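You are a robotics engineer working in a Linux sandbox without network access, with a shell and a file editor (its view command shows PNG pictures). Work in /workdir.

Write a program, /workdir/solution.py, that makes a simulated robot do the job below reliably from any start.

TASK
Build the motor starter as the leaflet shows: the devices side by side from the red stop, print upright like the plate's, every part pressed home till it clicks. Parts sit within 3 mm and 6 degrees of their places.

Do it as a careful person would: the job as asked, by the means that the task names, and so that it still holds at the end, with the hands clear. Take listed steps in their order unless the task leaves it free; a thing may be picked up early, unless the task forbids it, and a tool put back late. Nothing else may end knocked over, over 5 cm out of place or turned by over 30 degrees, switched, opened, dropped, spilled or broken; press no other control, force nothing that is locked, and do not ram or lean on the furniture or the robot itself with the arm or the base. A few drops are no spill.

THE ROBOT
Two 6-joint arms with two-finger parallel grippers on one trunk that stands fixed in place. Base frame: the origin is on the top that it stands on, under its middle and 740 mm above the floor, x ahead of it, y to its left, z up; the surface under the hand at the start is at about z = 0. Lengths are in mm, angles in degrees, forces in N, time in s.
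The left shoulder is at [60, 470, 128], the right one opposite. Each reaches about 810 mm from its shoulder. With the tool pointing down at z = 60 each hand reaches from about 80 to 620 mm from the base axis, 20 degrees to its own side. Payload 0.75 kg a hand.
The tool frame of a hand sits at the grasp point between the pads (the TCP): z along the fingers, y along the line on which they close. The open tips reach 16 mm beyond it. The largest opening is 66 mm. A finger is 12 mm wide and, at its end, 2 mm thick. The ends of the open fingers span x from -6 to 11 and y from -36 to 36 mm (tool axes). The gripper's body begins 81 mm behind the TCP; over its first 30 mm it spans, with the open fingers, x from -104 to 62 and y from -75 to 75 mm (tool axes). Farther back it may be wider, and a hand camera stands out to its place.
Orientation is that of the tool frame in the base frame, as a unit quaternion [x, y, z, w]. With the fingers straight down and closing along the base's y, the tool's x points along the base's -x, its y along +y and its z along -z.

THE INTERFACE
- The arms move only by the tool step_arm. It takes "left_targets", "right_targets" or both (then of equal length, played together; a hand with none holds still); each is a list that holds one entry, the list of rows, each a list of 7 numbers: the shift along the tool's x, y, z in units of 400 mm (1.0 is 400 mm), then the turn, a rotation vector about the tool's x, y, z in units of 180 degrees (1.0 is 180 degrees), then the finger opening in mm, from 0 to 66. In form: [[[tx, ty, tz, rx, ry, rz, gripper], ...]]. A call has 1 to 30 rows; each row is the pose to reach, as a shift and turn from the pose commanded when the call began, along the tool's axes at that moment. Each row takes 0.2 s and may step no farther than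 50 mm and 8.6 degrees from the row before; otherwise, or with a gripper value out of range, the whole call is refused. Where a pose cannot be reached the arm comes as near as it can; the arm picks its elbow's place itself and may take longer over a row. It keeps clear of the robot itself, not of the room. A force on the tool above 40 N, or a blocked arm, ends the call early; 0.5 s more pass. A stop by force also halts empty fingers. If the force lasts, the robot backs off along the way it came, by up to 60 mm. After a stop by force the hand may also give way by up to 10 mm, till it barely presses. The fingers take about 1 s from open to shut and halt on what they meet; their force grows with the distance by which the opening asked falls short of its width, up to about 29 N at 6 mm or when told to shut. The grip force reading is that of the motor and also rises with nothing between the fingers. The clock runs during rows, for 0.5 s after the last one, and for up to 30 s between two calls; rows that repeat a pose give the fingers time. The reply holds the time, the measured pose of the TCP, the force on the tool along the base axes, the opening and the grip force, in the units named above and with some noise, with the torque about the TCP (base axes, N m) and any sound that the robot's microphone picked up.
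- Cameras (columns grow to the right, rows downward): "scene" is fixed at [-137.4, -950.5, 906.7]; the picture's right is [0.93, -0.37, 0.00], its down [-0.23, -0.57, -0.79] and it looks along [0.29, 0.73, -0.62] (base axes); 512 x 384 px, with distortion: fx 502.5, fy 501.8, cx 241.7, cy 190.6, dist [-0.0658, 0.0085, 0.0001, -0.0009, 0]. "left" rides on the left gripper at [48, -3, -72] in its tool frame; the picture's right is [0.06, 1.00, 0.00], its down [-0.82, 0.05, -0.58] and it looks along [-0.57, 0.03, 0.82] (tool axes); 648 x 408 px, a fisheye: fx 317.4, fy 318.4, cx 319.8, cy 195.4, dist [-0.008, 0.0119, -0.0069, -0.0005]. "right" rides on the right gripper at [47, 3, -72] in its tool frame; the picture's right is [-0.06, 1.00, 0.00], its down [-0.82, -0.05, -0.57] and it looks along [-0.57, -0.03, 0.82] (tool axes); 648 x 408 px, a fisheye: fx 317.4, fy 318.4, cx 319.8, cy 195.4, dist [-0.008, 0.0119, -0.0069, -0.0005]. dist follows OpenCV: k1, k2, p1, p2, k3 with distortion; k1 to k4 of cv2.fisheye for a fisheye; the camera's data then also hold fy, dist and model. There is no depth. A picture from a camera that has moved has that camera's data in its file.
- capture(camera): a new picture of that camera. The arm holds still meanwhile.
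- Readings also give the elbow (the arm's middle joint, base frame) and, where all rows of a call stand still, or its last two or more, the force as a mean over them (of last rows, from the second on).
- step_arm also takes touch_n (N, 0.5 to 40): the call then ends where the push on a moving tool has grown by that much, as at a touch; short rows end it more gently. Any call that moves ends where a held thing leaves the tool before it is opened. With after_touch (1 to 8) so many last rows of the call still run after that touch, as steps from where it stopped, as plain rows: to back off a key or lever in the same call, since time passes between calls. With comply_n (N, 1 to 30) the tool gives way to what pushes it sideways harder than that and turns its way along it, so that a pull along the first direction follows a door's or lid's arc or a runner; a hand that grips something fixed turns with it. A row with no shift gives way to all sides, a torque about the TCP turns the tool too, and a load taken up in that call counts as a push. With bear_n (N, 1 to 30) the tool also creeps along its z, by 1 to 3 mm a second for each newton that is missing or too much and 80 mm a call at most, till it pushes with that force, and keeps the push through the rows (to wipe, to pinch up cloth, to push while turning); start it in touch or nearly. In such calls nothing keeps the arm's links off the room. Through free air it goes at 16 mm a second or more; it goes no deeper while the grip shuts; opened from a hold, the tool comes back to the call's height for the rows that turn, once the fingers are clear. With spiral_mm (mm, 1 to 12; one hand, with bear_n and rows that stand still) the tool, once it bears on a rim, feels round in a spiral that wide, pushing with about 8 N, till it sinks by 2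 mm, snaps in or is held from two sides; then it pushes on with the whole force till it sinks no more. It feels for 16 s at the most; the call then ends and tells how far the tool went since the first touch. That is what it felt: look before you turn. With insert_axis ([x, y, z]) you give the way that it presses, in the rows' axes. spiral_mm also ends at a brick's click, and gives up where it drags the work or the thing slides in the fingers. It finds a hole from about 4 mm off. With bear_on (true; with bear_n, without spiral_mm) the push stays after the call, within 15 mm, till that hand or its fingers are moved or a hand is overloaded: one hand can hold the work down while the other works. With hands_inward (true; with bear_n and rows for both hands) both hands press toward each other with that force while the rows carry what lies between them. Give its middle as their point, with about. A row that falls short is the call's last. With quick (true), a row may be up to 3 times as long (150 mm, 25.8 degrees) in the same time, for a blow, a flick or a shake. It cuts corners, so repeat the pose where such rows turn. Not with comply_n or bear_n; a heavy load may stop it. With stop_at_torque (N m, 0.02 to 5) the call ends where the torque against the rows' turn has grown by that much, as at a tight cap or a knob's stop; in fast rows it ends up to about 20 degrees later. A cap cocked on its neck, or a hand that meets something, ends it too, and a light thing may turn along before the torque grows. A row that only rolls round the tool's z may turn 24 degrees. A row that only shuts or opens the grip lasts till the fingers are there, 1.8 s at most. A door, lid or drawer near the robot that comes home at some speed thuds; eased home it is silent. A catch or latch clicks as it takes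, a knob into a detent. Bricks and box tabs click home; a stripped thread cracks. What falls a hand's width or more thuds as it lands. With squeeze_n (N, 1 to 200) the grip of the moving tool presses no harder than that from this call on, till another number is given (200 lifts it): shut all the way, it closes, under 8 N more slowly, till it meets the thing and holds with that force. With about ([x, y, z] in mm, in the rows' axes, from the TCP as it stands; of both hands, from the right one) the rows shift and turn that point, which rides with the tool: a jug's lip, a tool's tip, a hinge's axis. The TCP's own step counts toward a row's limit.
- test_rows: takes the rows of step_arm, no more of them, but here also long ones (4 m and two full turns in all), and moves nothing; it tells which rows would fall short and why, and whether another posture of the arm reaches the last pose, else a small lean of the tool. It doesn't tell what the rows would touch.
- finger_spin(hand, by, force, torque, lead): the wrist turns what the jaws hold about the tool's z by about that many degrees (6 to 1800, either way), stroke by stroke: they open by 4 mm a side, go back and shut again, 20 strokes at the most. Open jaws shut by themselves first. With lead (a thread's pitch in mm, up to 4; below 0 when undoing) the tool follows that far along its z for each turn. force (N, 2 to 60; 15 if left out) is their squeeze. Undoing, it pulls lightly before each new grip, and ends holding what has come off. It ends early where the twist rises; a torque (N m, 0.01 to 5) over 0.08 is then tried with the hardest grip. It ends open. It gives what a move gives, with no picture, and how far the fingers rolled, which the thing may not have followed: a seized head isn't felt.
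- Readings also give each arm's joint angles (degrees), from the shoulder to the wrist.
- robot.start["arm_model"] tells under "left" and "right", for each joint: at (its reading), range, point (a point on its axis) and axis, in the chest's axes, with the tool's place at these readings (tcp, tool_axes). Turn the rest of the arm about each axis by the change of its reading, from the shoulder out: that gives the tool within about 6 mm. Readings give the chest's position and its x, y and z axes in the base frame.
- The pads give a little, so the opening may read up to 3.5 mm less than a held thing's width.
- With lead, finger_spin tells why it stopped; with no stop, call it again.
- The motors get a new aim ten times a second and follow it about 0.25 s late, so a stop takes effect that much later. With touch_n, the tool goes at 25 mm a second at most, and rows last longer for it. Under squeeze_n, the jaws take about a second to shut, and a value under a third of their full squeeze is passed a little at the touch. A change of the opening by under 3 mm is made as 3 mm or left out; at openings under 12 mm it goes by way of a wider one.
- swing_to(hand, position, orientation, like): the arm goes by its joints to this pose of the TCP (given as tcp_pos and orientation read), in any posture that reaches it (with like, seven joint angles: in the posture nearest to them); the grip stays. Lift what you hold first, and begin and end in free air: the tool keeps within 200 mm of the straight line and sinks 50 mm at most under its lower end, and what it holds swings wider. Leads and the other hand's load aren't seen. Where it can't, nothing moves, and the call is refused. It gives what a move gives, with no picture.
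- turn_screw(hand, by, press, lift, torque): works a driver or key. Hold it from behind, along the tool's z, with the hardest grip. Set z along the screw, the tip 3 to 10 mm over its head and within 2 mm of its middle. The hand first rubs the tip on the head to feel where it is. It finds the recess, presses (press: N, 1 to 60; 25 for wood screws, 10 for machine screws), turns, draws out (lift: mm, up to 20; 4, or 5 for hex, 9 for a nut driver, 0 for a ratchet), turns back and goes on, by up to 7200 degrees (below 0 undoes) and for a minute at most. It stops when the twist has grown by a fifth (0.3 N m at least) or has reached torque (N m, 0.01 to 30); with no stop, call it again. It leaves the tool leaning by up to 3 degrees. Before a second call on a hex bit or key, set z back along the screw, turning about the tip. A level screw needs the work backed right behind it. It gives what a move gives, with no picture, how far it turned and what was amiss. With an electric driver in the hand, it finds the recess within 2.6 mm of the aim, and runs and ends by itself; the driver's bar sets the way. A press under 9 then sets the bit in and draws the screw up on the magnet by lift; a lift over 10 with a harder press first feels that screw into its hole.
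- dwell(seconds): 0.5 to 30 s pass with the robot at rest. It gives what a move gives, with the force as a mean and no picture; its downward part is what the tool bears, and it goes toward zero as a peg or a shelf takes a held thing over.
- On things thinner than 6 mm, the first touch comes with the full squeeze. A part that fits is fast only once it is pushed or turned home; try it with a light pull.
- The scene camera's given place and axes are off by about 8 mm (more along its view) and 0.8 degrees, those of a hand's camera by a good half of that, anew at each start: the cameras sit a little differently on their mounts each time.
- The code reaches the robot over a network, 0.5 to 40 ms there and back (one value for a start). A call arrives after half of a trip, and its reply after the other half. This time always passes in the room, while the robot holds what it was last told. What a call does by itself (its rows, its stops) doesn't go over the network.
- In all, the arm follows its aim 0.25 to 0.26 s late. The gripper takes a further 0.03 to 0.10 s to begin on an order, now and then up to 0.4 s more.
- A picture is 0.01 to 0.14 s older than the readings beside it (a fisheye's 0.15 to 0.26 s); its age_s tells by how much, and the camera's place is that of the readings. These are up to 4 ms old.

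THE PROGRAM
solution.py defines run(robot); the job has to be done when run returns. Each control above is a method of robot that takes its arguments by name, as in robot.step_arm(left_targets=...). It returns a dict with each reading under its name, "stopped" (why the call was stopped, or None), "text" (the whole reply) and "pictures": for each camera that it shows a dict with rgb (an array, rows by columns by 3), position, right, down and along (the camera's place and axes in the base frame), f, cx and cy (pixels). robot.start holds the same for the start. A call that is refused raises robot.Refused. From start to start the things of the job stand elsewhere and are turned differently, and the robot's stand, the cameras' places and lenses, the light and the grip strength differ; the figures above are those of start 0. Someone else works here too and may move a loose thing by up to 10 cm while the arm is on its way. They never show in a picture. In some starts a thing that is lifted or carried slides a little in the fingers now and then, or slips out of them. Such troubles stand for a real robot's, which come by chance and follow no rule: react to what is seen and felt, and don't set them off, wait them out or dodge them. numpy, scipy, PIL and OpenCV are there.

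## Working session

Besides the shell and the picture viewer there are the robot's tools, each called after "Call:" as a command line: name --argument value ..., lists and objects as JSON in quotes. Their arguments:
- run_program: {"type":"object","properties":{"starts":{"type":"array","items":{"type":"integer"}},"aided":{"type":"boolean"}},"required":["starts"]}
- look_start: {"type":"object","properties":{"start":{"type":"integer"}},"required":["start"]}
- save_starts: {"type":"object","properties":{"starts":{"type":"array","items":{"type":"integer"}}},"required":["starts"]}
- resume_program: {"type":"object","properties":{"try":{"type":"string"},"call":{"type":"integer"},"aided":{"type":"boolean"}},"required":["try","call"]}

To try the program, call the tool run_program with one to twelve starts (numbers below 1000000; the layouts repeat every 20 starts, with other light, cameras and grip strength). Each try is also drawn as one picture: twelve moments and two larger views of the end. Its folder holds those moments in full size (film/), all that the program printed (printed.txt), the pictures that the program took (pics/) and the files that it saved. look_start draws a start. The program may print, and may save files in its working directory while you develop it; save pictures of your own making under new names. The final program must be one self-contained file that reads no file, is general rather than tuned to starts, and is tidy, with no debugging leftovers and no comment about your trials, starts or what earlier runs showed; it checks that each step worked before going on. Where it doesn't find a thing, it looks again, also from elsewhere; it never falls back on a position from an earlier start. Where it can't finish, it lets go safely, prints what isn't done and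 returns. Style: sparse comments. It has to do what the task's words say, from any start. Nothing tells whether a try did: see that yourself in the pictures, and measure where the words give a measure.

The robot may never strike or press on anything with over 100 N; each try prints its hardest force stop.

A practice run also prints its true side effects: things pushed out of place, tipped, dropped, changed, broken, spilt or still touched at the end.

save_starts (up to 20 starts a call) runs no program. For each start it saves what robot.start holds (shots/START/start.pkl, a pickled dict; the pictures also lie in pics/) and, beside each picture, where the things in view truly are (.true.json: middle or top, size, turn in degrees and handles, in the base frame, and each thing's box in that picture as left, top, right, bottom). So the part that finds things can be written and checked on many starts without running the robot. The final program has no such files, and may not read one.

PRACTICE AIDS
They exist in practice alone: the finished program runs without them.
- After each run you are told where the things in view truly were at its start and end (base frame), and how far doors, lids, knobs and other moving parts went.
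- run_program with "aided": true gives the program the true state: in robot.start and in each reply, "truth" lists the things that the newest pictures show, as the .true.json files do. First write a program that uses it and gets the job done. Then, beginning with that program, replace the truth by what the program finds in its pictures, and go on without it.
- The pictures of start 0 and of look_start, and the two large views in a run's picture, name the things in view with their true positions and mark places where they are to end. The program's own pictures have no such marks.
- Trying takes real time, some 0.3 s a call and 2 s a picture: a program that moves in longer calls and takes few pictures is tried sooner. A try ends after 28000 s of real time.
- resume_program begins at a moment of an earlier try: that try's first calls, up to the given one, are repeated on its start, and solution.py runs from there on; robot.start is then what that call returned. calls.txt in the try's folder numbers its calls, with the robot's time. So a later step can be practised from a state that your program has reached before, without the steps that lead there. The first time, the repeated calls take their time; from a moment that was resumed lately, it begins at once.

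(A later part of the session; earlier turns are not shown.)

View /workdir/tmp/v.png

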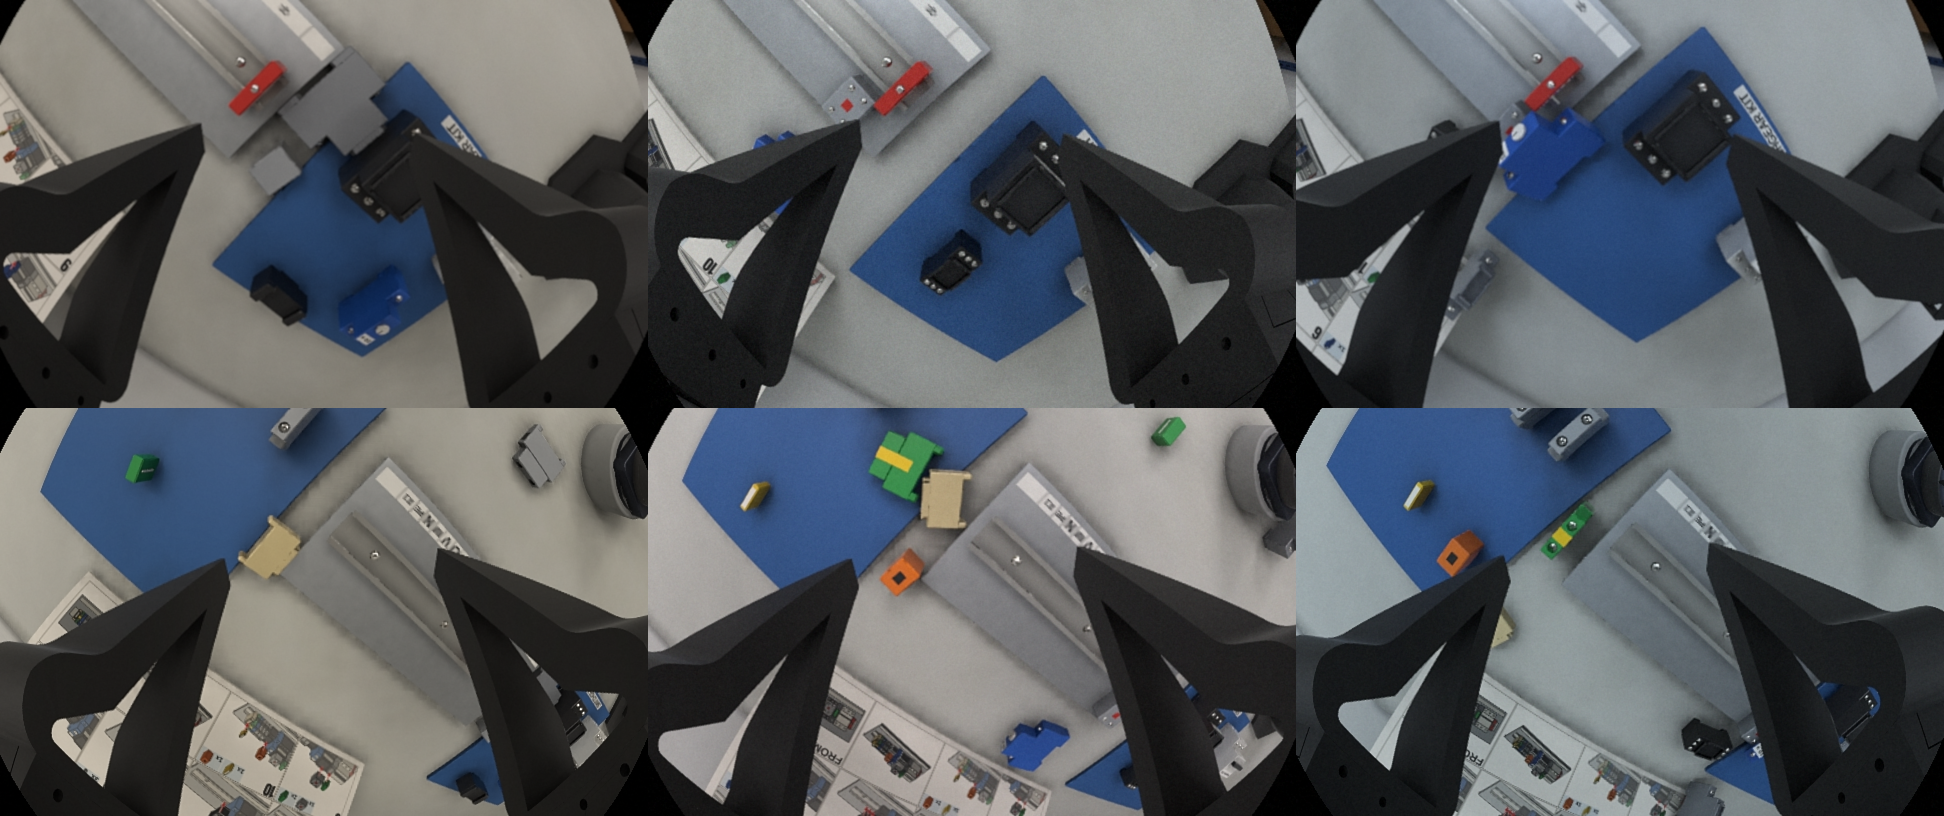

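```bash
cd /workdir; ls; cat mk.sh; wc -l src/*.py; cat src/a_geom.py src/b_shape.py src/c_parts.py
```

```text
am.py
ba.py
ba2.py
base.py
dev.py
dv.py
e1.py
e2.py
e3.py
e4.py
e5.py
e6.py
e7.py
fing.py
fr.py
fr2.py
fr3.py
fr4.py
fr5.py
lay.py
m1.py
mk.sh
mock.py
models0.py
o2.py
ortho.py
pics
rp.py
runs
sheet.py
shots
solution.py
src
start0
t1.py
t10.py
t11.py
t12.py
t13.py
t14.py
t15.py
t16.py
t17.py
t18.py
t19.py
t2.py
t20.py
t21.py
t22.py
t23.py
t24.py
t25.py
t26.py
t27.py
t28.py
t29.py
t3.py
t30.py
t31.py
t4.py
t5.py
t6.py
t7.py
t8.py
t9.py
tmp
tri.py
#!/bin/bash
# usage: mk.sh extra files... ; concatenates src + extras into solution.py
cd /workdir; cat "$@" > solution.py; python3 -c "compile(open('solution.py').read(),'s','exec')"
   85 src/a_geom.py
  107 src/b_shape.py
   58 src/c_parts.py
  265 src/d_view.py
  215 src/e_arm.py
   47 src/f_calib.py
  117 src/g_hand.py
  366 src/h_job.py
   66 src/log.py
 1326 total
"""Builds the motor starter: finds the parts with the hand cameras, sets them on the rail and clicks them home."""
import copy

import cv2
import numpy as np
from scipy.optimize import least_squares
from scipy.spatial.transform import Rotation

norm = np.linalg.norm
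UP = np.array([0.0, 0.0, 1.0])


# ---------------------------------------------------------------- geometry

def rot(vector):
    return Rotation.from_rotvec(np.asarray(vector, float), degrees=True).as_matrix()


def rotvec(matrix):
    return Rotation.from_matrix(matrix).as_rotvec(degrees=True)


def pose(position=(0, 0, 0), matrix=None):
    T = np.eye(4)
    T[:3, 3] = position
    if matrix is not None:
        T[:3, :3] = matrix
    return T


def flat(x, y, z, yaw):
    return pose((x, y, z), rot((0, 0, yaw)))


def inv(T):
    return np.linalg.inv(T)


def apply(T, points):
    return np.asarray(points, float) @ T[:3, :3].T + T[:3, 3]


def motion(six):
    return pose(six[:3], rot(six[3:]))


def as_six(T):
    return np.r_[T[:3, 3], rotvec(T[:3, :3])]


def yaw_of(T):
    return float(np.degrees(np.arctan2(T[1, 0], T[0, 0])))


def shifted(T, shift):
    return pose(shift) @ T


def wrap(angle):
    return (angle + 180) % 360 - 180


def apart(A, B):
    """The shift and turn from pose B to pose A, along the base axes."""
    return np.r_[A[:3, 3] - B[:3, 3], rotvec(A[:3, :3] @ B[:3, :3].T)]


def turned(T, about, turn):
    """T turned about a point by a rotation vector, along the base axes."""
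    return pose(about, rot(turn)) @ shifted(T, -about)


def lean_of(T):
    """The small turn that would make the steepest of T's axes plumb."""
    axis = T[:3, np.abs(T[2, :3]).argmax()]
    return np.degrees(np.cross(axis * np.sign(axis[2]), UP))


def grid(*ranges):
    return np.stack(np.meshgrid(*ranges), -1).reshape(-1, len(ranges))


def tool_pose(position, yaw=0.0, tilt=0.0):
    """Fingers down; at yaw 0 the camera is on the robot's side, and a tilt brings it over the fingers."""
    return pose(position, rot((0, 0, yaw)) @ rot((0, 180 + tilt, 0)))


# ---------------------------------------------------------------- shapes

def box(width, length, z0, z1, colour, x=0.0, y=0.0, bevel=0.0):
    return (x - width / 2, y - length / 2, z0), (x + width / 2, y + length / 2, z1), colour, bevel


class Shape:
    """A union of boxes with flat prints and round heads on it; holds pieces of its edges and spots on its skin."""

    def __init__(self, boxes, prints=(), rings=(), step=4.0):
        self.lo, self.hi, colours, self.bevels = (np.array(v, float) for v in zip(*boxes, *prints))
        self.solids = len(boxes)
        self.size = self.hi.max(0) - self.lo.min(0)
        self.centre = self.lo.min(0) + self.size / 2
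        pieces = [self.edge_pieces(i, axis, step) for i in range(len(self.lo)) for axis in range(3)]
        for x, y, z, radius in rings:
            angle = np.linspace(0, 2 * np.pi, 7)
            circle = np.c_[x + radius * 1.1 * np.cos(angle), y + radius * 1.1 * np.sin(angle), np.full(7, z)]
            pieces.append(np.stack([circle[:-1], circle[1:]], 1))
        pieces = np.concatenate(pieces)
        _, first = np.unique(np.round(pieces.mean(1) * 5 + 0.13), axis=0, return_index=True)
        self.edges = pieces[np.sort(first)]
        faces = [self.face_spots(i, axis, side, step) for i in range(self.solids) for axis in range(3) for side in (0, 1)]
        spots, normals = (np.concatenate(v) for v in zip(*faces))
        keep = self.inside(spots + normals) < 0
        for x, y, z, radius in rings:
            keep &= norm(spots - (x, y, z), axis=1) > radius + 1
        self.spots, self.normals = spots[keep], normals[keep]
        self.colours = colours[self.inside(self.spots, 0.3)]
        self.symmetric = np.allclose(sorted(self.lo[:, 1]), sorted(-self.hi[:, 1]))

    def inside(self, points, margin=0.0):
        """Index of the last box that holds each point, or -1. Prints count where there is a margin."""
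        n = len(self.lo) if margin else self.solids
        within = ((points[:, None] > self.lo[:n] - margin) & (points[:, None] < self.hi[:n] + margin)).all(2)
        return np.where(within.any(1), n - 1 - within[:, ::-1].argmax(1), -1)

    def face_spots(self, i, axis, side, step):
        lo, hi = self.lo[i], self.hi[i]
        ticks = [np.linspace(a, b, 2 * round((b - a) / step - 0.1) + 1)[1::2] for a, b in zip(lo, hi)]
        ticks[axis] = [(lo, hi)[side][axis]]
        spots = np.stack(np.meshgrid(*ticks), -1).reshape(-1, 3)
        return spots, np.tile(np.eye(3)[axis] * (2 * side - 1), (len(spots), 1))

    def edge_pieces(self, i, axis, step):
        lo, hi = self.lo[i], self.hi[i]
        length = hi[axis] - lo[axis]
        if length < 2:
            return np.zeros((0, 2, 3))
        ticks = np.linspace(lo[axis] + 0.5, hi[axis] - 0.5, max(1, round(length / step)) + 1)
        along, u, v = np.roll(np.eye(3), -axis, 0)
        line = np.stack([ticks[:-1], ticks[1:]], 1)[..., None] * along
        corners = [(u * (lo, hi)[a] + v * (lo, hi)[b], u * (1 - 2 * a), v * (1 - 2 * b)) for a in (0, 1) for b in (0, 1)]
        pieces = []
        for corner, first, second in corners:
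            edge = line + corner
            around = sum(self.inside(edge.mean(1) + 0.3 * (a * u + b * v)) >= 0 for a in (-1, 1) for b in (-1, 1))
            if i >= self.solids:
                pieces.append(edge)
            else:
                pieces += [edge[around == 3], *(edge[around == 1] + self.bevels[i] * way for way in (first, second))]
        return np.concatenate(pieces)

    def hits(self, origin, points):
        """For rays from origin to points: the share of the way at which each first meets the shape."""
        direction = points - origin
        direction = np.where(np.abs(direction) < 1e-9, 1e-9, direction)[:, None]
        lo, hi = (corner[:self.solids] for corner in (self.lo + self.bevels[:, None] / 2, self.hi - self.bevels[:, None] / 2))
        a, b = (lo - origin) / direction, (hi - origin) / direction
        enter, leave = np.minimum(a, b).max(2), np.maximum(a, b).min(2)
        return np.where((enter < leave) & (leave > 0), enter, np.inf).min(1)

    def distance(self, points):
        """From the nearest of the points to the shape."""
        beyond = np.maximum(self.lo[:self.solids] - points[:, None], points[:, None] - self.hi[:self.solids])
        return norm(np.maximum(beyond, 0), axis=2).min()

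    def stood(self, matrix, x, y, floor):
        """The pose in which the shape, turned so, stands on the floor with its centre over x, y."""
        return pose(np.array([x, y, floor + np.abs(matrix[2]) @ self.size / 2]) - matrix @ self.centre, matrix)

    def rests(self, step):
        """The ways in which it can lie, upright ones first, step degrees apart."""
        ends = (0,) if self.symmetric else (0, 180)
        faces = [rot((0, 0, 0)), rot((0, 180, 0))] + [rot((0, 90, 0)) @ rot((0, 0, end + q)) for end in ends for q in (0, 90)]
        return [rot((0, 0, yaw)) @ face for face in faces for yaw in np.arange(0, 180 if self.symmetric and round(face[2, 2]) else 360, step)]


class Body:
    def __init__(self, shape, T=None):
        self.shape, self.T = shape, T

    @property
    def centre(self):
        return apply(self.T, self.shape.centre)

    @property
    def skin(self):
        return apply(self.T, self.shape.spots)

    def distance(self, points):
        return self.shape.distance(apply(inv(self.T), points))

    def overlaps(self, other):
        return any(a.distance(b.centre + 0.6 * (b.skin[::5] - b.centre)) == 0 for a, b in ((self, other), (other, self)))


# ---------------------------------------------------------------- the kit
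# Each thing's own axes: x along the rail away from the red stop, y up its print, z up from its foot.

GREY, PALE, WHITE, BLACK = (132, 135, 144), (180, 180, 182), (222, 222, 224), (54, 54, 58)
BLUE, GREEN, YELLOW, BEIGE = (50, 84, 165), (54, 132, 74), (198, 172, 62), (168, 154, 122)
ORANGE, RED, STEEL, BOARD_BLUE = (205, 109, 52), (180, 52, 46), (175, 176, 178), (54, 81, 128)


def device(width, length, shoulder, colour, nose=None, bevel=0.8):
    boxes = [box(width, length, 6, shoulder, colour, bevel=bevel)]
    boxes += [box(width, length / 2 - 19.1, 0, 6, colour, y=side * (length / 4 + 9.55), bevel=1.2) for side in (-1, 1)]
    return boxes + ([box(width, nose[0], shoulder, nose[1], colour, bevel=bevel)] if nose else [])


def pocket(width, length, floor, colour, play):
    return [wall for side in (-1, 1) for wall in (box(2.35, length, floor, floor + 4, colour, x=side * (width / 2 + play)),
                                                  box(width, 2.35, floor, floor + 4, colour, y=side * (length / 2 + play)))]


def heads(columns, y, z, radius):
    return [(x, side * y, z, radius) for x in columns for side in (-1, 1)]


def terminal(colour, band=False):
    prints = [box(12, 10, 12, 46.1, YELLOW)] if band else []
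    return Shape(device(12, 50, 30, colour, (38, 46), 0.5), prints, heads([0], 11.1, 46.1, 3.9))


SHAPES = {
    "circuit breaker": Shape(device(52, 80, 42, PALE, (45, 64), 0) + [box(48, 7.6, 64, 72, BLACK, y=-8, bevel=0.8)],
                             [box(50.4, 12.5, 64, 64, WHITE, y=15.8)], heads([-17.6, 0, 17.6], 31.3, 43.5, 2.7)),
    "fuse holder": Shape(device(18, 80, 42, GREY, (45, 64), 0.6) + pocket(12, 30, 64, GREY, 1.65),
                         rings=heads([0], 31.2, 43.5, 2.7)),
    "contactor": Shape(device(45, 80, 42, BLACK, (45, 64)) + pocket(30.5, 36.5, 64, BLACK, 2),
                       rings=heads([-15, 0, 15], 31.4, 43.8, 2.7)),
    "timer": Shape(device(18, 80, 42, BLUE, (45, 64)), [box(15.2, 11.3, 64, 64, WHITE, y=15.2)],
                   heads([0], 31.2, 43.2, 2.8) + [(0, -6, 65.6, 6.9)]),
    "relay socket": Shape(device(28, 58, 32, BLACK) + pocket(21, 28.4, 32, BLACK, 1.95),
                          rings=heads([-8.1, 0, 8.1], 23.6, 32.8, 2.6)),
    "grey terminal": terminal(GREY),
    "blue terminal": terminal(BLUE),
    "earth terminal": terminal(GREEN, band=True),
    "end stop": Shape(device(14, 46, 32, BEIGE, bevel=0.5) + pocket(8, 27.8, 32, BEIGE, 1.7)),
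    "fuse carrier": Shape([box(12, 30, 0, 22, GREEN, bevel=1.05)],
                          [box(0, 20.2, 9.2, 12.3, WHITE, x=side * 6) for side in (-1, 1)]),
    "auxiliary block": Shape([box(30, 36, 0, 24, GREY, bevel=0.9)], [box(7.8, 7.8, 24, 24, RED)],
                             heads([-7, 7], 12.1, 25.2, 2.2)),
    "relay": Shape([box(21, 28, 0, 34, ORANGE, bevel=1)], [box(7.6, 9.6, 34, 34, BLACK)]),
    "marker": Shape([box(8, 28, 0, 22, YELLOW, bevel=0.95)], [box(6, 22.4, 22.2, 22.2, WHITE)]),
}
BOARD = Shape([box(240, 280, 0, 8, BOARD_BLUE)], [box(121, 12, 8, 8, WHITE, y=-130.6)], step=8)
PLATE = Shape([box(300, 136, 0, 12, STEEL), box(11.5, 45.6, 12, 47.6, RED, x=-126.3)]
              + [box(276, 4.9, 18.5, 19.5, STEEL, y=side * 15.05) for side in (-1, 1)],
              [box(290.5, 14.2, 12, 12, WHITE, y=-54.2)]
              + [box(1.6, 12, 12, 12, WHITE, x, -54.2) for x in (-119, -66.8, -48.4, -3, 15.2, 121)],
              [(x, 0, 13.3, 3.2) for x in (-100, 0, 100)] + [(-126.3, 0, 48.5, 2.6)], step=6)
```

```bash
cd /workdir; cat src/d_view.py src/e_arm.py src/f_calib.py
```

```text
# ---------------------------------------------------------------- pictures

FINGER_EDGES = (((8.0, 0.0, 16.2), (-1.7, 0.0, 16.2), 0.15, 0.85, 1),
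                ((8.0, 2.3, 16.2), (19.27, 26.66, -40.0), 0.05, 0.85, -1),
                ((-1.7, -0.05, 16.2), (-23.74, 6.05, -45.0), 0.03, 0.95, 1))
FINGER_OUTLINE = ((-38, 10, -84), (-1.7, 0, 16.2), (8, 0, 16.2), (8, 2.3, 16.2), (19.3, 26.7, -40),
                  (25, 30, -47), (26, 90, -47))
SHADE = (0.56, 0.6, 0.66)


def hues(rgb):
    """Colours in units in which about 1 tells two things apart; the table counts as (170, 170, 170)."""
    red, green, blue = np.moveaxis(np.asarray(rgb, np.float32), -1, 0)
    total = red + green + blue + 30
    return np.stack([(red - blue) / total / 0.06, (2 * green - red - blue) / total / 0.09, np.log(total) / 0.4], -1)


class View:
    """A hand camera's picture. tool is where the tool is believed to be, mount the camera's place on it."""

    def __init__(self, picture, tool, mount, gap):
        self.rgb, self.lens = picture["rgb"], picture
        self.tool, self.mount, self.gap = tool, mount, gap
        self.tones = cv2.GaussianBlur(16 * np.sqrt(self.rgb.astype(np.float32) + 10), (0, 0), 0.7)
        self.clear = self.clear_mask()
        shown = self.rgb[self.clear > 0][::7].astype(np.float32)
        table = shown[(shown.min(1) > 0.7 * shown.max(1)) & (shown.max(1) > 90)]
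        self.white = np.median(table, 0) if len(table) > 200 else np.full(3, 160, np.float32)
        self.hues = hues(cv2.GaussianBlur(self.rgb / self.white * 170, (0, 0), 1))
        self.grains = {}

    @property
    def camera(self):
        return self.tool @ self.mount

    def lens_map(self, points):
        radius = np.hypot(points[..., 0], points[..., 1]) + 1e-9
        angle = np.minimum(np.arctan2(radius, points[..., 2]), 1.5)
        scale = angle * np.polyval([*self.lens["dist"][3::-1], 1], angle ** 2) / radius
        return np.stack([self.lens["f"] * scale * points[..., 0] + self.lens["cx"],
                         self.lens["fy"] * scale * points[..., 1] + self.lens["cy"]], -1)

    def project(self, points):
        return self.lens_map(apply(inv(self.camera), points))

    def rays(self, pixels):
        plane = (pixels - (self.lens["cx"], self.lens["cy"])) / (self.lens["f"], self.lens["fy"])
        radius = norm(plane, axis=-1, keepdims=True) + 1e-9
        angle = radius / np.polyval([*self.lens["dist"][3::-1], 1], radius ** 2)
        return np.concatenate([plane / radius * np.sin(angle), np.cos(angle)], -1) @ self.camera[:3, :3].T

    def on_level(self, pixels, height):
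        eye, rays = self.camera[:3, 3], self.rays(pixels)
        return eye + rays * (height - eye[2]) / np.minimum(rays[..., 2:], -0.1)

    def clear_mask(self):
        """Pixels that show neither the fingers nor the lens's dark border."""
        height, width = self.rgb.shape[:2]
        mask = np.zeros((height, width), np.uint8)
        cv2.circle(mask, (round(self.lens["cx"]), round(self.lens["cy"])), round(self.lens["f"] * 1.04), 1, -1)
        corners = np.array(FINGER_OUTLINE, float) + (0, self.gap / 2, 0)
        outline = np.concatenate([np.linspace(a, b, 12) for a, b in zip(corners, corners[1:])])
        for side in (-1, 1):
            polygon = self.lens_map(apply(inv(self.mount), outline * (1, side, 1)))
            polygon = np.vstack([polygon, [width / 2 + side * width, 2 * height]])
            cv2.fillPoly(mask, [np.round(polygon).astype(np.int32)], 0)
        return cv2.erode(mask, np.ones((7, 7), np.uint8), borderValue=0).astype(np.float32)

    def baring(self, body):
        """A copy in which a held body counts as clear right up to the fingers."""
        points = apply(inv(self.tool) @ body.T, body.shape.edges.reshape(-1, 3))
        pixels = self.lens_map(apply(inv(self.mount), points[np.abs(points[:, 1]) < self.gap / 2 + 2]))
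        view, mask = copy.copy(self), np.zeros_like(self.clear)
        if len(pixels):
            cv2.fillConvexPoly(mask, cv2.convexHull(np.round(pixels).astype(np.int32)), 1)
        view.clear, view.grains = np.maximum(self.clear, cv2.dilate(mask, np.ones((11, 11)))), {}
        return view

    def sample(self, image, pixels):
        grid = np.asarray(pixels, np.float32).reshape(-1, 2)
        spare = -len(grid) % 512
        grid = np.pad(grid, ((0, spare), (0, 0))).reshape(-1, 512, 2)
        values = cv2.remap(image, grid, None, cv2.INTER_LINEAR).reshape(-1, *image.shape[2:])
        return values[:len(values) - spare].reshape(*np.shape(pixels)[:-1], *image.shape[2:])

    def unhidden(self, points, bodies):
        eye = self.camera[:3, 3]
        seen = self.sample(self.clear, self.project(points)) > 0.99
        for body in bodies:
            back = inv(body.T)
            far = norm(points[seen] - eye, axis=1)
            seen[seen] = body.shape.hits(apply(back, eye), apply(back, points[seen])) * far > far - 0.5
        return seen

    def grain(self, blur):
        """For each pixel: the doubled angle of the edges round it, as cosine and sine, and whether it is clear."""
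        if blur not in self.grains:
            slope = cv2.Scharr(self.tones, -1, 1, 0) / 32 + 1j * cv2.Scharr(self.tones, -1, 0, 1) / 32
            grey = slope.mean(2, keepdims=True)
            doubled = grey[..., 0] ** 2 + ((slope - grey) ** 2).sum(2)
            doubled *= self.clear / (np.abs(doubled) + 9)
            soft = cv2.GaussianBlur(np.dstack([doubled.real, doubled.imag]), (0, 0), blur)
            self.grains[blur] = np.dstack([soft * np.hypot(1, blur * 0.65), self.clear]).astype(np.float32)
        return self.grains[blur]

    def edge_peaks(self, ends, reach):
        """Looks across each projected edge piece; gives its normal, and the offsets and weights of the steps there."""
        along = ends[:, 1] - ends[:, 0]
        normal = along[:, ::-1] * (-1, 1) / norm(along, axis=1)[:, None]
        offsets = np.arange(-reach - 2, reach + 3)
        spots = ends[:, None, 0] + np.linspace(0.1, 0.9, 5)[:, None] * along[:, None]
        grid = spots[:, :, None] + offsets[:, None] * normal[:, None, None]
        profile = self.sample(self.tones, grid).mean(1)
        slope = (profile[:, 2:] - profile[:, :-2]) / 2
        grey = slope.mean(2)
        strength = np.sqrt(grey ** 2 + ((slope - grey[..., None]) ** 2).sum(2))
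        left, middle, right = strength[:, :-2], strength[:, 1:-1], strength[:, 2:]
        peak = (middle > left) & (middle >= right) & (self.sample(self.clear, grid[:, 2, 2:-2]) > 0.5)
        place = offsets[2:-2] + np.clip((left - right) / np.minimum(2 * (left - 2 * middle + right), -1e-6), -1, 1)
        return normal, place, np.where(peak, middle ** 2 / (middle ** 2 + 9), 0)

    def visible_edges(self, bodies, others, most=2000):
        edges = np.concatenate([apply(body.T, body.shape.edges) for body in bodies])
        edges = edges[thin(len(edges), most)]
        ends = self.project(edges)
        edges = edges[norm(ends[:, 1] - ends[:, 0], axis=1) > 1.5]
        return edges[self.unhidden(edges.mean(1), [*bodies, *others])] if len(edges) else edges


def thin(count, most):
    return np.unique(np.linspace(0, count - 1, min(count, most)).astype(int))


def likeness(view, body, others, shifts, blur, most=110):
    """How well the body's colours and edges match the picture when it is slid by each of the shifts (x, y)."""
    def slid(points):
        base = view.project(points)
        slopes = np.stack([view.project(points + step) - base for step in np.eye(3)[:2]])
        return (base + np.tensordot(shifts, slopes, 1)).astype(np.float32)

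    shape, eye = body.shape, apply(inv(body.T), view.camera[:3, 3])
    sight = eye - shape.spots
    facing = (sight * shape.normals).sum(1) / norm(sight, axis=1)
    chosen = np.flatnonzero(np.arange(len(facing)) * 0.618 % 1 < facing * min(1, 8 * most / len(facing)))
    chosen = chosen[view.unhidden(apply(body.T, shape.spots[chosen]), [body, *others])]
    edges = view.visible_edges([body], others, 3 * most)
    if len(chosen) < 4 or len(edges) < 8:
        return np.zeros(len(shifts)), np.zeros(len(shifts))
    chosen, edges = chosen[thin(len(chosen), most)], edges[thin(len(edges), most)]
    expected = hues(shape.colours[chosen] * np.where(shape.normals[chosen] @ body.T[2:3, :3].T > 0.5, 1, SHADE))
    leeway = 1 + 0.15 * norm(expected[:, :2], axis=1, keepdims=True) * (1, 1, 0)
    pixels = slid(apply(body.T, shape.spots[chosen]))
    distance = (((view.sample(view.hues, pixels) - expected) / leeway.astype(np.float32)) ** 2).sum(2)
    clear = view.sample(view.clear, pixels)
    colour = (clear / (1 + (distance / 2) ** 2)).sum(1) / (0.7 * clear.sum(1) + 0.3 * len(chosen))
    along = np.diff(view.project(edges), axis=1)[:, 0] @ (1, 1j)
    doubled = -(along / np.abs(along)) ** 2
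    grain = view.sample(view.grain(blur), slid(edges.mean(1)))
    edge = (grain[..., 0] * doubled.real + grain[..., 1] * doubled.imag).sum(1)
    return colour, edge / (0.7 * grain[..., 2].sum(1) + 0.3 * len(edges))


def search(view, body, others, reach, yaws, step=2.2):
    """The best match within reach mm of the body, at these turns from it; step is in pixels."""
    pitch = step * norm(view.camera[:3, 3] - body.centre) / view.lens["f"]
    ticks = np.arange(-round(reach / pitch), round(reach / pitch) + 1) * pitch
    shifts, best = grid(ticks, ticks), (-1.0, body)
    for yaw in yaws:
        T = turned(body.T, body.centre, yaw * UP)
        colour, edge = likeness(view, Body(body.shape, T), others, shifts, 0.7 * step)
        score = colour * (edge + 0.15)
        if score.max() > best[0]:
            best = score.max(), Body(body.shape, shifted(T, (*shifts[score.argmax()], 0)))
    return best


class Fit:
    """Moves bodies as one till their edges lie on the picture's. spread is how far they may go (mm, degrees)."""

    def __init__(self, view, bodies, others, pivot, spread, reaches=(10, 5, 3)):
        self.six, self.support, self.count = np.zeros(6), 0.0, 0
        self.pivot = pivot
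        prior = np.diag(1 / np.maximum(spread, 1e-4) ** 2)
        self.information = prior
        for reach in reaches:
            moved = [Body(body.shape, self.move @ body.T) for body in bodies]
            edges = view.visible_edges(moved, others)
            self.count = len(edges)
            if self.count < 8:
                self.support = 0.0
                return
            ends = view.project(edges)
            normal, place, weight = view.edge_peaks(ends, reach)
            weight *= np.minimum(norm(ends[:, 1] - ends[:, 0], axis=1) / 6, 1)[:, None] ** 0.5
            points = apply(inv(self.move), edges.mean(1))
            base = view.project(edges.mean(1))

            def offset(six):
                return ((view.project(apply(self.moved_by(six), points)) - base) * normal).sum(1)

            slopes = np.stack([offset(self.six + 0.01 * e) for e in np.eye(6)], 1) / 0.01
            for width in np.geomspace(reach / 2, max(reach / 4, 0.7), 6):
                miss = place - offset(self.six)[:, None]
                belief = weight * np.exp(-0.5 * (miss / width) ** 2)
                trust = belief.sum(1) / (belief.sum(1) + 0.25)
                pull = (belief * miss).sum(1) / (belief.sum(1) + 1e-9)
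                scaled = slopes.T * trust / (1.5 * width) ** 2
                self.information = scaled @ slopes + prior
                self.six = self.six + np.linalg.solve(self.information, scaled @ pull - prior @ self.six)
            self.support = float((belief.max(1)).mean())

    def moved_by(self, six):
        return self.pivot @ motion(six) @ inv(self.pivot)

    @property
    def move(self):
        return self.moved_by(self.six)


def score_of(view, body, others):
    colour, edge = likeness(view, body, others, np.zeros((1, 2)), 1.2, 250)
    return float(colour[0] * edge[0])


def best_of(matches):
    return max(matches, key=lambda match: match[0], default=(0.0, None))


def settle(view, body, others, reach, yaws=(-4, 0, 4), loose=False):
    """Searches near a body and fits what it finds there. A loose fit also lets it lean and stand higher or lower."""
    _, body = search(view, body, others, reach, yaws)
    matches = []
    for spread, reaches, share in (((4, 4, 1.5, 0.7, 0.7, 5), (5, 3), 1), ((6, 6, 6, 8, 8, 6), (14, 9, 5, 3), 0.85))[:1 + loose]:
        fitted = Body(body.shape, Fit(view, [body], others, pose(body.centre), spread, reaches).move @ body.T)
        matches.append((share * score_of(view, fitted, others), fitted))
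    return best_of(matches)


def scan(view, shape, cells, rests, others):
    """The best match within 25 mm of any cell (x, y, floor), leaving out what is known to be something else."""
    found, shifts = [], grid(*[np.arange(-24, 25, 4.0)] * 2)
    for cell in cells:
        near = [other for other in others if other.distance(np.array([cell])) < 110]
        bodies = [Body(shape, shape.stood(rest, *cell)) for rest in rests]
        if any(likeness(view, body, near, shifts, 2.1, 30)[0].max() > 0.3 for body in bodies[::20]):
            matches = sorted((search(view, body, near, 26, [0], 3) for body in bodies), key=lambda match: -match[0])
            found += [match for match in matches[:1 + len(rests) // 12] if not any(map(match[1].overlaps, near))]
    found.sort(key=lambda match: -match[0])
    return best_of(settle(view, body, others, 4) for _, body in found[:3 + len(rests) // 12])


def in_hand(view, shape, held, expected):
    """Fits a held part, from many starts if it shows less well than expected. Gives its support and its pose in the tool."""
    def fitted(x, z, pitch):
        body = Body(shape, view.tool @ motion((x, 0, z, 0, pitch, 0)) @ held)
        fit = Fit(view.baring(body), [body], [], view.tool, (4, 1.5, 4, 1.5, 4, 2), (12, 6, 3))
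        return fit.support, inv(view.tool) @ fit.move @ body.T

    best = fitted(0, 0, 0)
    if best[0] < 0.87 * expected:
        other = best_of(fitted(*slide) for slide in grid((-4, 0, 4), (-5, 0, 5, 10, 15), (-16, -8, 0, 8, 16)))
        best = other if other[0] > 1.08 * best[0] else best
    return best


# ---------------------------------------------------------------- arms

JOINTS = [0, 1, 3, 4, 5, 6]
FRICTION = np.array([0.33, 0.6, 0.44, 0.12, 0.11, 0.23])  # degrees by which a sliding joint trails its aim
STIFFNESS = np.array([1.2, 4.4, 3.9, 1.4, 0.7, 0.3])  # N m per degree
SCATTER = np.array([0.1, 0.16, 0.25, 0.1, 0.16, 0.15])
UNITS = np.array([400, 400, 400, 180, 180, 180])
SMOOTH = [1, 3, 4, 5]  # the joints that can make small steps
OPEN = 66.0


class Trouble(Exception):
    pass


class Chain:
    """An arm's joints, from the robot's own model."""

    def __init__(self, model, chest):
        self.at, self.range = np.array(model["at"])[JOINTS], np.array(model["range"])[JOINTS]
        self.points, axes = np.array(model["point"])[JOINTS] + chest, np.array(model["axis"])[JOINTS]
        self.axes = axes / norm(axes, axis=1)[:, None]
        self.tool = pose(np.add(model["tcp"], chest), rot(rotvec(np.transpose(model["tool_axes"]))))

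    def forward(self, angles):
        """The tool's pose and its slopes against the joints."""
        T, axes, points = np.eye(4), [], []
        for axis, point, turn in zip(self.axes, self.points, rot(self.axes * (angles - self.at)[:, None])):
            axes.append(T[:3, :3] @ axis)
            points.append(apply(T, point))
            T = T @ pose(point - turn @ point, turn)
        T = T @ self.tool
        return T, np.vstack([np.radians(np.cross(axes, T[:3, 3] - np.array(points))).T, np.transpose(axes)])

    def solve(self, goal, angles):
        for _ in range(50):
            T, slopes = self.forward(angles)
            miss = apart(goal, T)
            if np.abs(miss).max() < 0.002:
                angles = wrap(angles)
                inside = (angles > self.range[:, 0] + 2) & (angles < self.range[:, 1] - 2)
                return angles if inside.all() else None
            step = np.linalg.solve(slopes.T @ slopes + 1e-5 * np.eye(6), slopes.T @ miss)
            angles = angles + step * min(1, 15 / np.abs(step).max())
        return None


class Sag:
    """How far the joints rest from their aims, learnt on the way. The state holds each joint's own share, the
    weights that the arm and its load hang on them, and the error in the pose that is believed to be commanded."""

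    def __init__(self, chain):
        self.chain = chain
        self.state = np.r_[0, 0.35, -0.1, 0, 0.4, 0, -1, 0.8, 3.3, 0.016, 0, np.zeros(6)]
        self.doubt = np.diag(np.r_[np.full(6, 0.25), 2, 1, 2, 0.01, 0, 3, 3, 3, 0.7, 0.7, 0.7] ** 2)

    def terms(self, angles):
        T, slopes = self.chain.forward(angles)
        points = np.array([[0, 0, 0], [100, 0, 0], [0, 0, -186], [0, 0, 30]]) @ T[:3, :3].T
        levers = np.degrees(slopes[2] + np.radians(np.cross(slopes[3:].T, points[:, None])[..., 2])) / -1000 / STIFFNESS
        return np.c_[np.eye(6), levers[:3].T, np.eye(6)[1] * angles[1], levers[3], inv(slopes)]

    def at(self, angles):
        return self.terms(angles) @ self.state

    def carry(self, weight):
        self.state[10], self.doubt[10], self.doubt[:, 10] = weight, 0, 0
        self.doubt[10, 10] = (0.3 * weight) ** 2

    def lose_track(self):
        self.doubt[11:, 11:] += np.diag([6, 6, 6, 1.5, 1.5, 1.5]) ** 2

    def learn(self, angles, surprise, joints):
        """Gives the shift and turn by which the commanded pose has to be corrected."""
        self.doubt[:6, :6] += 0.05 ** 2 * np.eye(6)
        terms = self.terms(angles)[joints]
        gain = self.doubt @ terms.T @ inv(terms @ self.doubt @ terms.T + np.diag(SCATTER[joints] ** 2))
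        self.state += gain @ surprise[joints]
        self.doubt -= gain @ terms @ self.doubt
        correction, self.state[11:] = self.state[11:].copy(), 0
        return correction


class Arm:
    """Moves one tool to true poses: allows for the joints' offsets, their sag and their friction."""

    def __init__(self, robot, side):
        self.robot, self.side = robot, side
        self.chain = Chain(robot.start["arm_model"][side], np.array(robot.start["chest position"]))
        self.errors, self.sag = np.zeros(9), Sag(self.chain)
        self.opening, self.heard = OPEN, ""
        self.read(robot.start)
        self.aim = self.angles - self.sag.at(self.angles)
        self.command = self.chain.forward(self.aim)[0]

    def read(self, reply):
        self.stopped = reply.get("stopped")
        self.heard += str(reply.get("heard", ""))
        self.gap = reply[self.side + "_finger_gap"]
        self.force = np.array(reply.get(self.side + "_mean force", reply[self.side + "_force"]))
        self.reading = pose(reply[self.side + "_tcp_pos"],
                            Rotation.from_quat(reply[self.side + "_orientation"]).as_matrix())
        rounded = np.array(reply[self.side + "_joint angles"])[JOINTS]
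        T, slopes = self.chain.forward(rounded)
        self.angles = rounded + np.linalg.solve(slopes.T @ slopes + 3 * np.eye(6), slopes.T @ apart(self.reading, T))

    @property
    def clicked(self):
        return "snap" in self.heard or "click" in self.heard

    def tool_at(self, angles, errors=None):
        errors = self.errors if errors is None else errors
        return shifted(self.chain.forward(angles + errors[:6])[0], errors[6:])

    @property
    def tool(self):
        return self.tool_at(self.angles)

    def angles_for(self, goal, near=None):
        near = self.angles if near is None else near
        angles = self.chain.solve(shifted(goal, -self.errors[6:]), near + self.errors[:6])
        if angles is None:
            raise Trouble("out of reach")
        return angles - self.errors[:6]

    def eased(self, goal):
        """The goal, leant toward the shoulder as far as it takes to keep the elbow bent."""
        out = np.r_[(goal[:3, 3] - self.chain.points[0])[:2], 0]
        for lean in range(0, 25, 2):
            T = turned(goal, goal[:3, 3], lean * np.cross(out / norm(out), UP))
            angles = self.chain.solve(T, self.angles + self.errors[:6])
            if angles is not None and angles[2] > 42:
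                break
        return T

    def slopes_at(self, point):
        """How a point given in the tool's axes shifts, and how the tool turns, with each joint."""
        T, slopes = self.chain.forward(self.angles + self.errors[:6])
        slopes[:3] += np.radians(np.cross(slopes[3:].T, T[:3, :3] @ point)).T
        return slopes

    def rows(self, aims, opening):
        steps = [as_six(inv(self.command) @ self.chain.forward(aim)[0]) for aim in aims]
        return {self.side + "_targets": [[[*map(float, step / UNITS), float(opening)] for step in steps]]}

    def send(self, aims):
        self.read(self.robot.step_arm(**self.rows(aims, self.opening)))
        self.aim = self.angles if self.stopped else aims[-1]
        self.command = self.chain.forward(self.aim)[0]
        if self.stopped:
            self.sag.lose_track()
            raise Trouble(self.stopped)

    def follow(self, path, free=True):
        """Leads each joint along the path by its friction and lets it rest at the end. A free way teaches the sag."""
        before = self.angles
        steps = np.diff([before, *path], axis=0)
        leads = FRICTION * np.where(np.abs(steps) > 0.01 * np.abs(steps).max(1, keepdims=True), np.sign(steps), 0)
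        aims = path - np.array([self.sag.at(angles) for angles in path])
        self.send([*(aims + leads), aims[-1] + leads[-1], aims[-1] + leads[-1], aims[-1]])
        if free:
            way = np.sign(leads[-1])
            slid = (way * (path[-1] - before) > 0.1) | (way * (path[-1] - path[len(path) // 3]) > 0.5)
            correction = self.sag.learn(self.angles, self.angles - path[-1], np.flatnonzero(slid))
            self.command = pose(self.command[:3, 3] + correction[:3], rot(correction[3:]) @ self.command[:3, :3])

    def path(self, goal, shares):
        """Joint angles along a straight line to goal, turning the way that the joints' ranges allow."""
        start, way, path = self.tool[:3, 3], self.angles_for(goal) - self.angles, []
        for share in shares:
            near = self.angles + share * way
            path.append(self.angles_for(pose(start + share * (goal[:3, 3] - start), self.tool_at(near)[:3, :3]), near))

    def move(self, goal, step=28.0):
        """Goes straight to goal, step mm a row at most."""
        poses = [self.tool_at(angles) for angles in self.path(goal, np.linspace(0, 1, 5))]
        ways = np.array([apart(b, a) for a, b in zip(poses, poses[1:])])
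        count = 4 * max(norm(ways[:, :3], axis=1).max() / step, norm(ways[:, 3:], axis=1).max() / 5.5)
        if count > 23:
            self.move(poses[2], step)
            return self.move(goal, step)
        steps = np.r_[0.5, np.ones(max(0, int(count) - 1)), 0.7, 0.45, 0.25, 0.1]
        self.follow(self.path(goal, np.cumsum(steps) / steps.sum()))

    def miss(self, goal, point):
        return apply(goal, point) - apply(self.tool, point)

    def ease(self, goal, point, free=True):
        """Brings a point of the tool to where it would be at goal with the shoulder and the wrist alone."""
        turn = np.zeros(6)
        wanted = np.r_[self.miss(goal, point), apart(goal, self.tool)[5]]
        slopes = self.slopes_at(point)[[0, 1, 2, 5]][:, SMOOTH]
        turn[SMOOTH] = np.linalg.solve(slopes.T @ slopes + 0.02 * np.eye(4), slopes.T @ wanted)
        turn[np.abs(turn) < 0.06] = 0
        self.follow(self.angles + np.outer([0.25, 0.5, 0.75, 0.92, 1], turn), free)

    def trim(self, goal, point, across=0.6, height=2.0):
        for _ in range(4):
            miss = self.miss(goal, point)
            if norm(miss[:2]) < across and abs(miss[2]) < height:
                return
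            self.ease(shifted(goal, (0, 0, -miss[2] if abs(miss[2]) < height else 0)), point)

    def bear(self, force, point):
        """Pushes with about that force (base axes) at a point of the tool, by leading each joint as its load asks."""
        load = np.degrees(self.slopes_at(point)[:3].T @ force) / 1000 / STIFFNESS
        aim = self.angles - self.sag.at(self.angles) + load + FRICTION * np.sign(load) * (0, 1, 0, 0, 0, 0)
        self.send([*np.linspace(self.aim, aim, 5)[1:], aim, aim])

    def set_opening(self, opening):
        self.opening = float(opening)
        self.read(self.robot.step_arm(**{self.side + "_targets": [[[0.0] * 6 + [self.opening]] * 3]}))


# ---------------------------------------------------------------- calibration

def mount_from_fingers(views):
    """Where the camera sits on the hand, from the outline of the open fingers against the brightest background."""
    view = views[0]
    bright = np.minimum(np.max([v.rgb.max(2) for v in views], 0), 110).astype(np.float32)
    points, across = [], []
    for start, end, first, last, outward in FINGER_EDGES:
        for side in (-1, 1):
            shares = np.linspace(first, last, 6 if start[2] == end[2] else 14)[:, None]
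            line = (np.add(start, shares * np.subtract(end, start)) + (0, view.gap / 2, 0)) * (1, side, 1)
            along = np.gradient(view.lens_map(apply(inv(view.mount), line)), axis=0)
            points.append(line)
            across.append(along[:, ::-1] * (-1, 1) / norm(along, axis=1)[:, None] * side * outward)
    points, across = np.concatenate(points), np.concatenate(across)
    best = np.zeros(3)
    for reach, count, blur in ((13, 19, 3.0), (2, 9, 1.5), (0.6, 9, 1.0)):
        shifts = best + grid(*[np.linspace(-reach, reach, count)] * 3)
        pixels = view.lens_map(apply(inv(view.mount), points - shifts[:, None]))
        image = cv2.GaussianBlur(bright, (0, 0), blur)
        step = view.sample(image, pixels + blur * across) - view.sample(image, pixels - blur * across)
        best = shifts[step.mean(1).argmax()]
    return shifted(view.mount, best)


def calibrate(arm, sightings):
    """Fits the joints' offsets to sightings (name, joint angles, tool pose, Fit) of things that lie flat and still."""
    names = sorted({sighting[0] for sighting in sightings})
    seen = {name: fit.move @ fit.pivot for name, _, _, fit in sightings}
    weights = [np.linalg.cholesky(inv(inv(fit.information) + np.diag([0.7, 0.7, 0.7, 0.15, 0.15, 0.15]) ** 2)).T
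               for *_, fit in sightings]

    def places(values):
        return {name: flat(x, y, 0, yaw) for name, (x, y, yaw) in zip(names, values[9:].reshape(-1, 3))}

    def misses(values):
        place = places(values)
        rows = [weight @ as_six(inv(fit.move @ fit.pivot) @ tool @ inv(arm.tool_at(angles, values[:9])) @ place[name])
                for (name, angles, tool, fit), weight in zip(sightings, weights)]
        return np.r_[np.concatenate(rows), values[:9] / (1, 1.5, 1.5, 4, 4, 5, 3, 3, 3)]

    start = np.concatenate([arm.errors] + [[*seen[name][:2, 3], yaw_of(seen[name])] for name in names])
    result = least_squares(misses, start, loss="soft_l1", f_scale=2)
    arm.errors = result.x[:9]
    return places(result.x)
```

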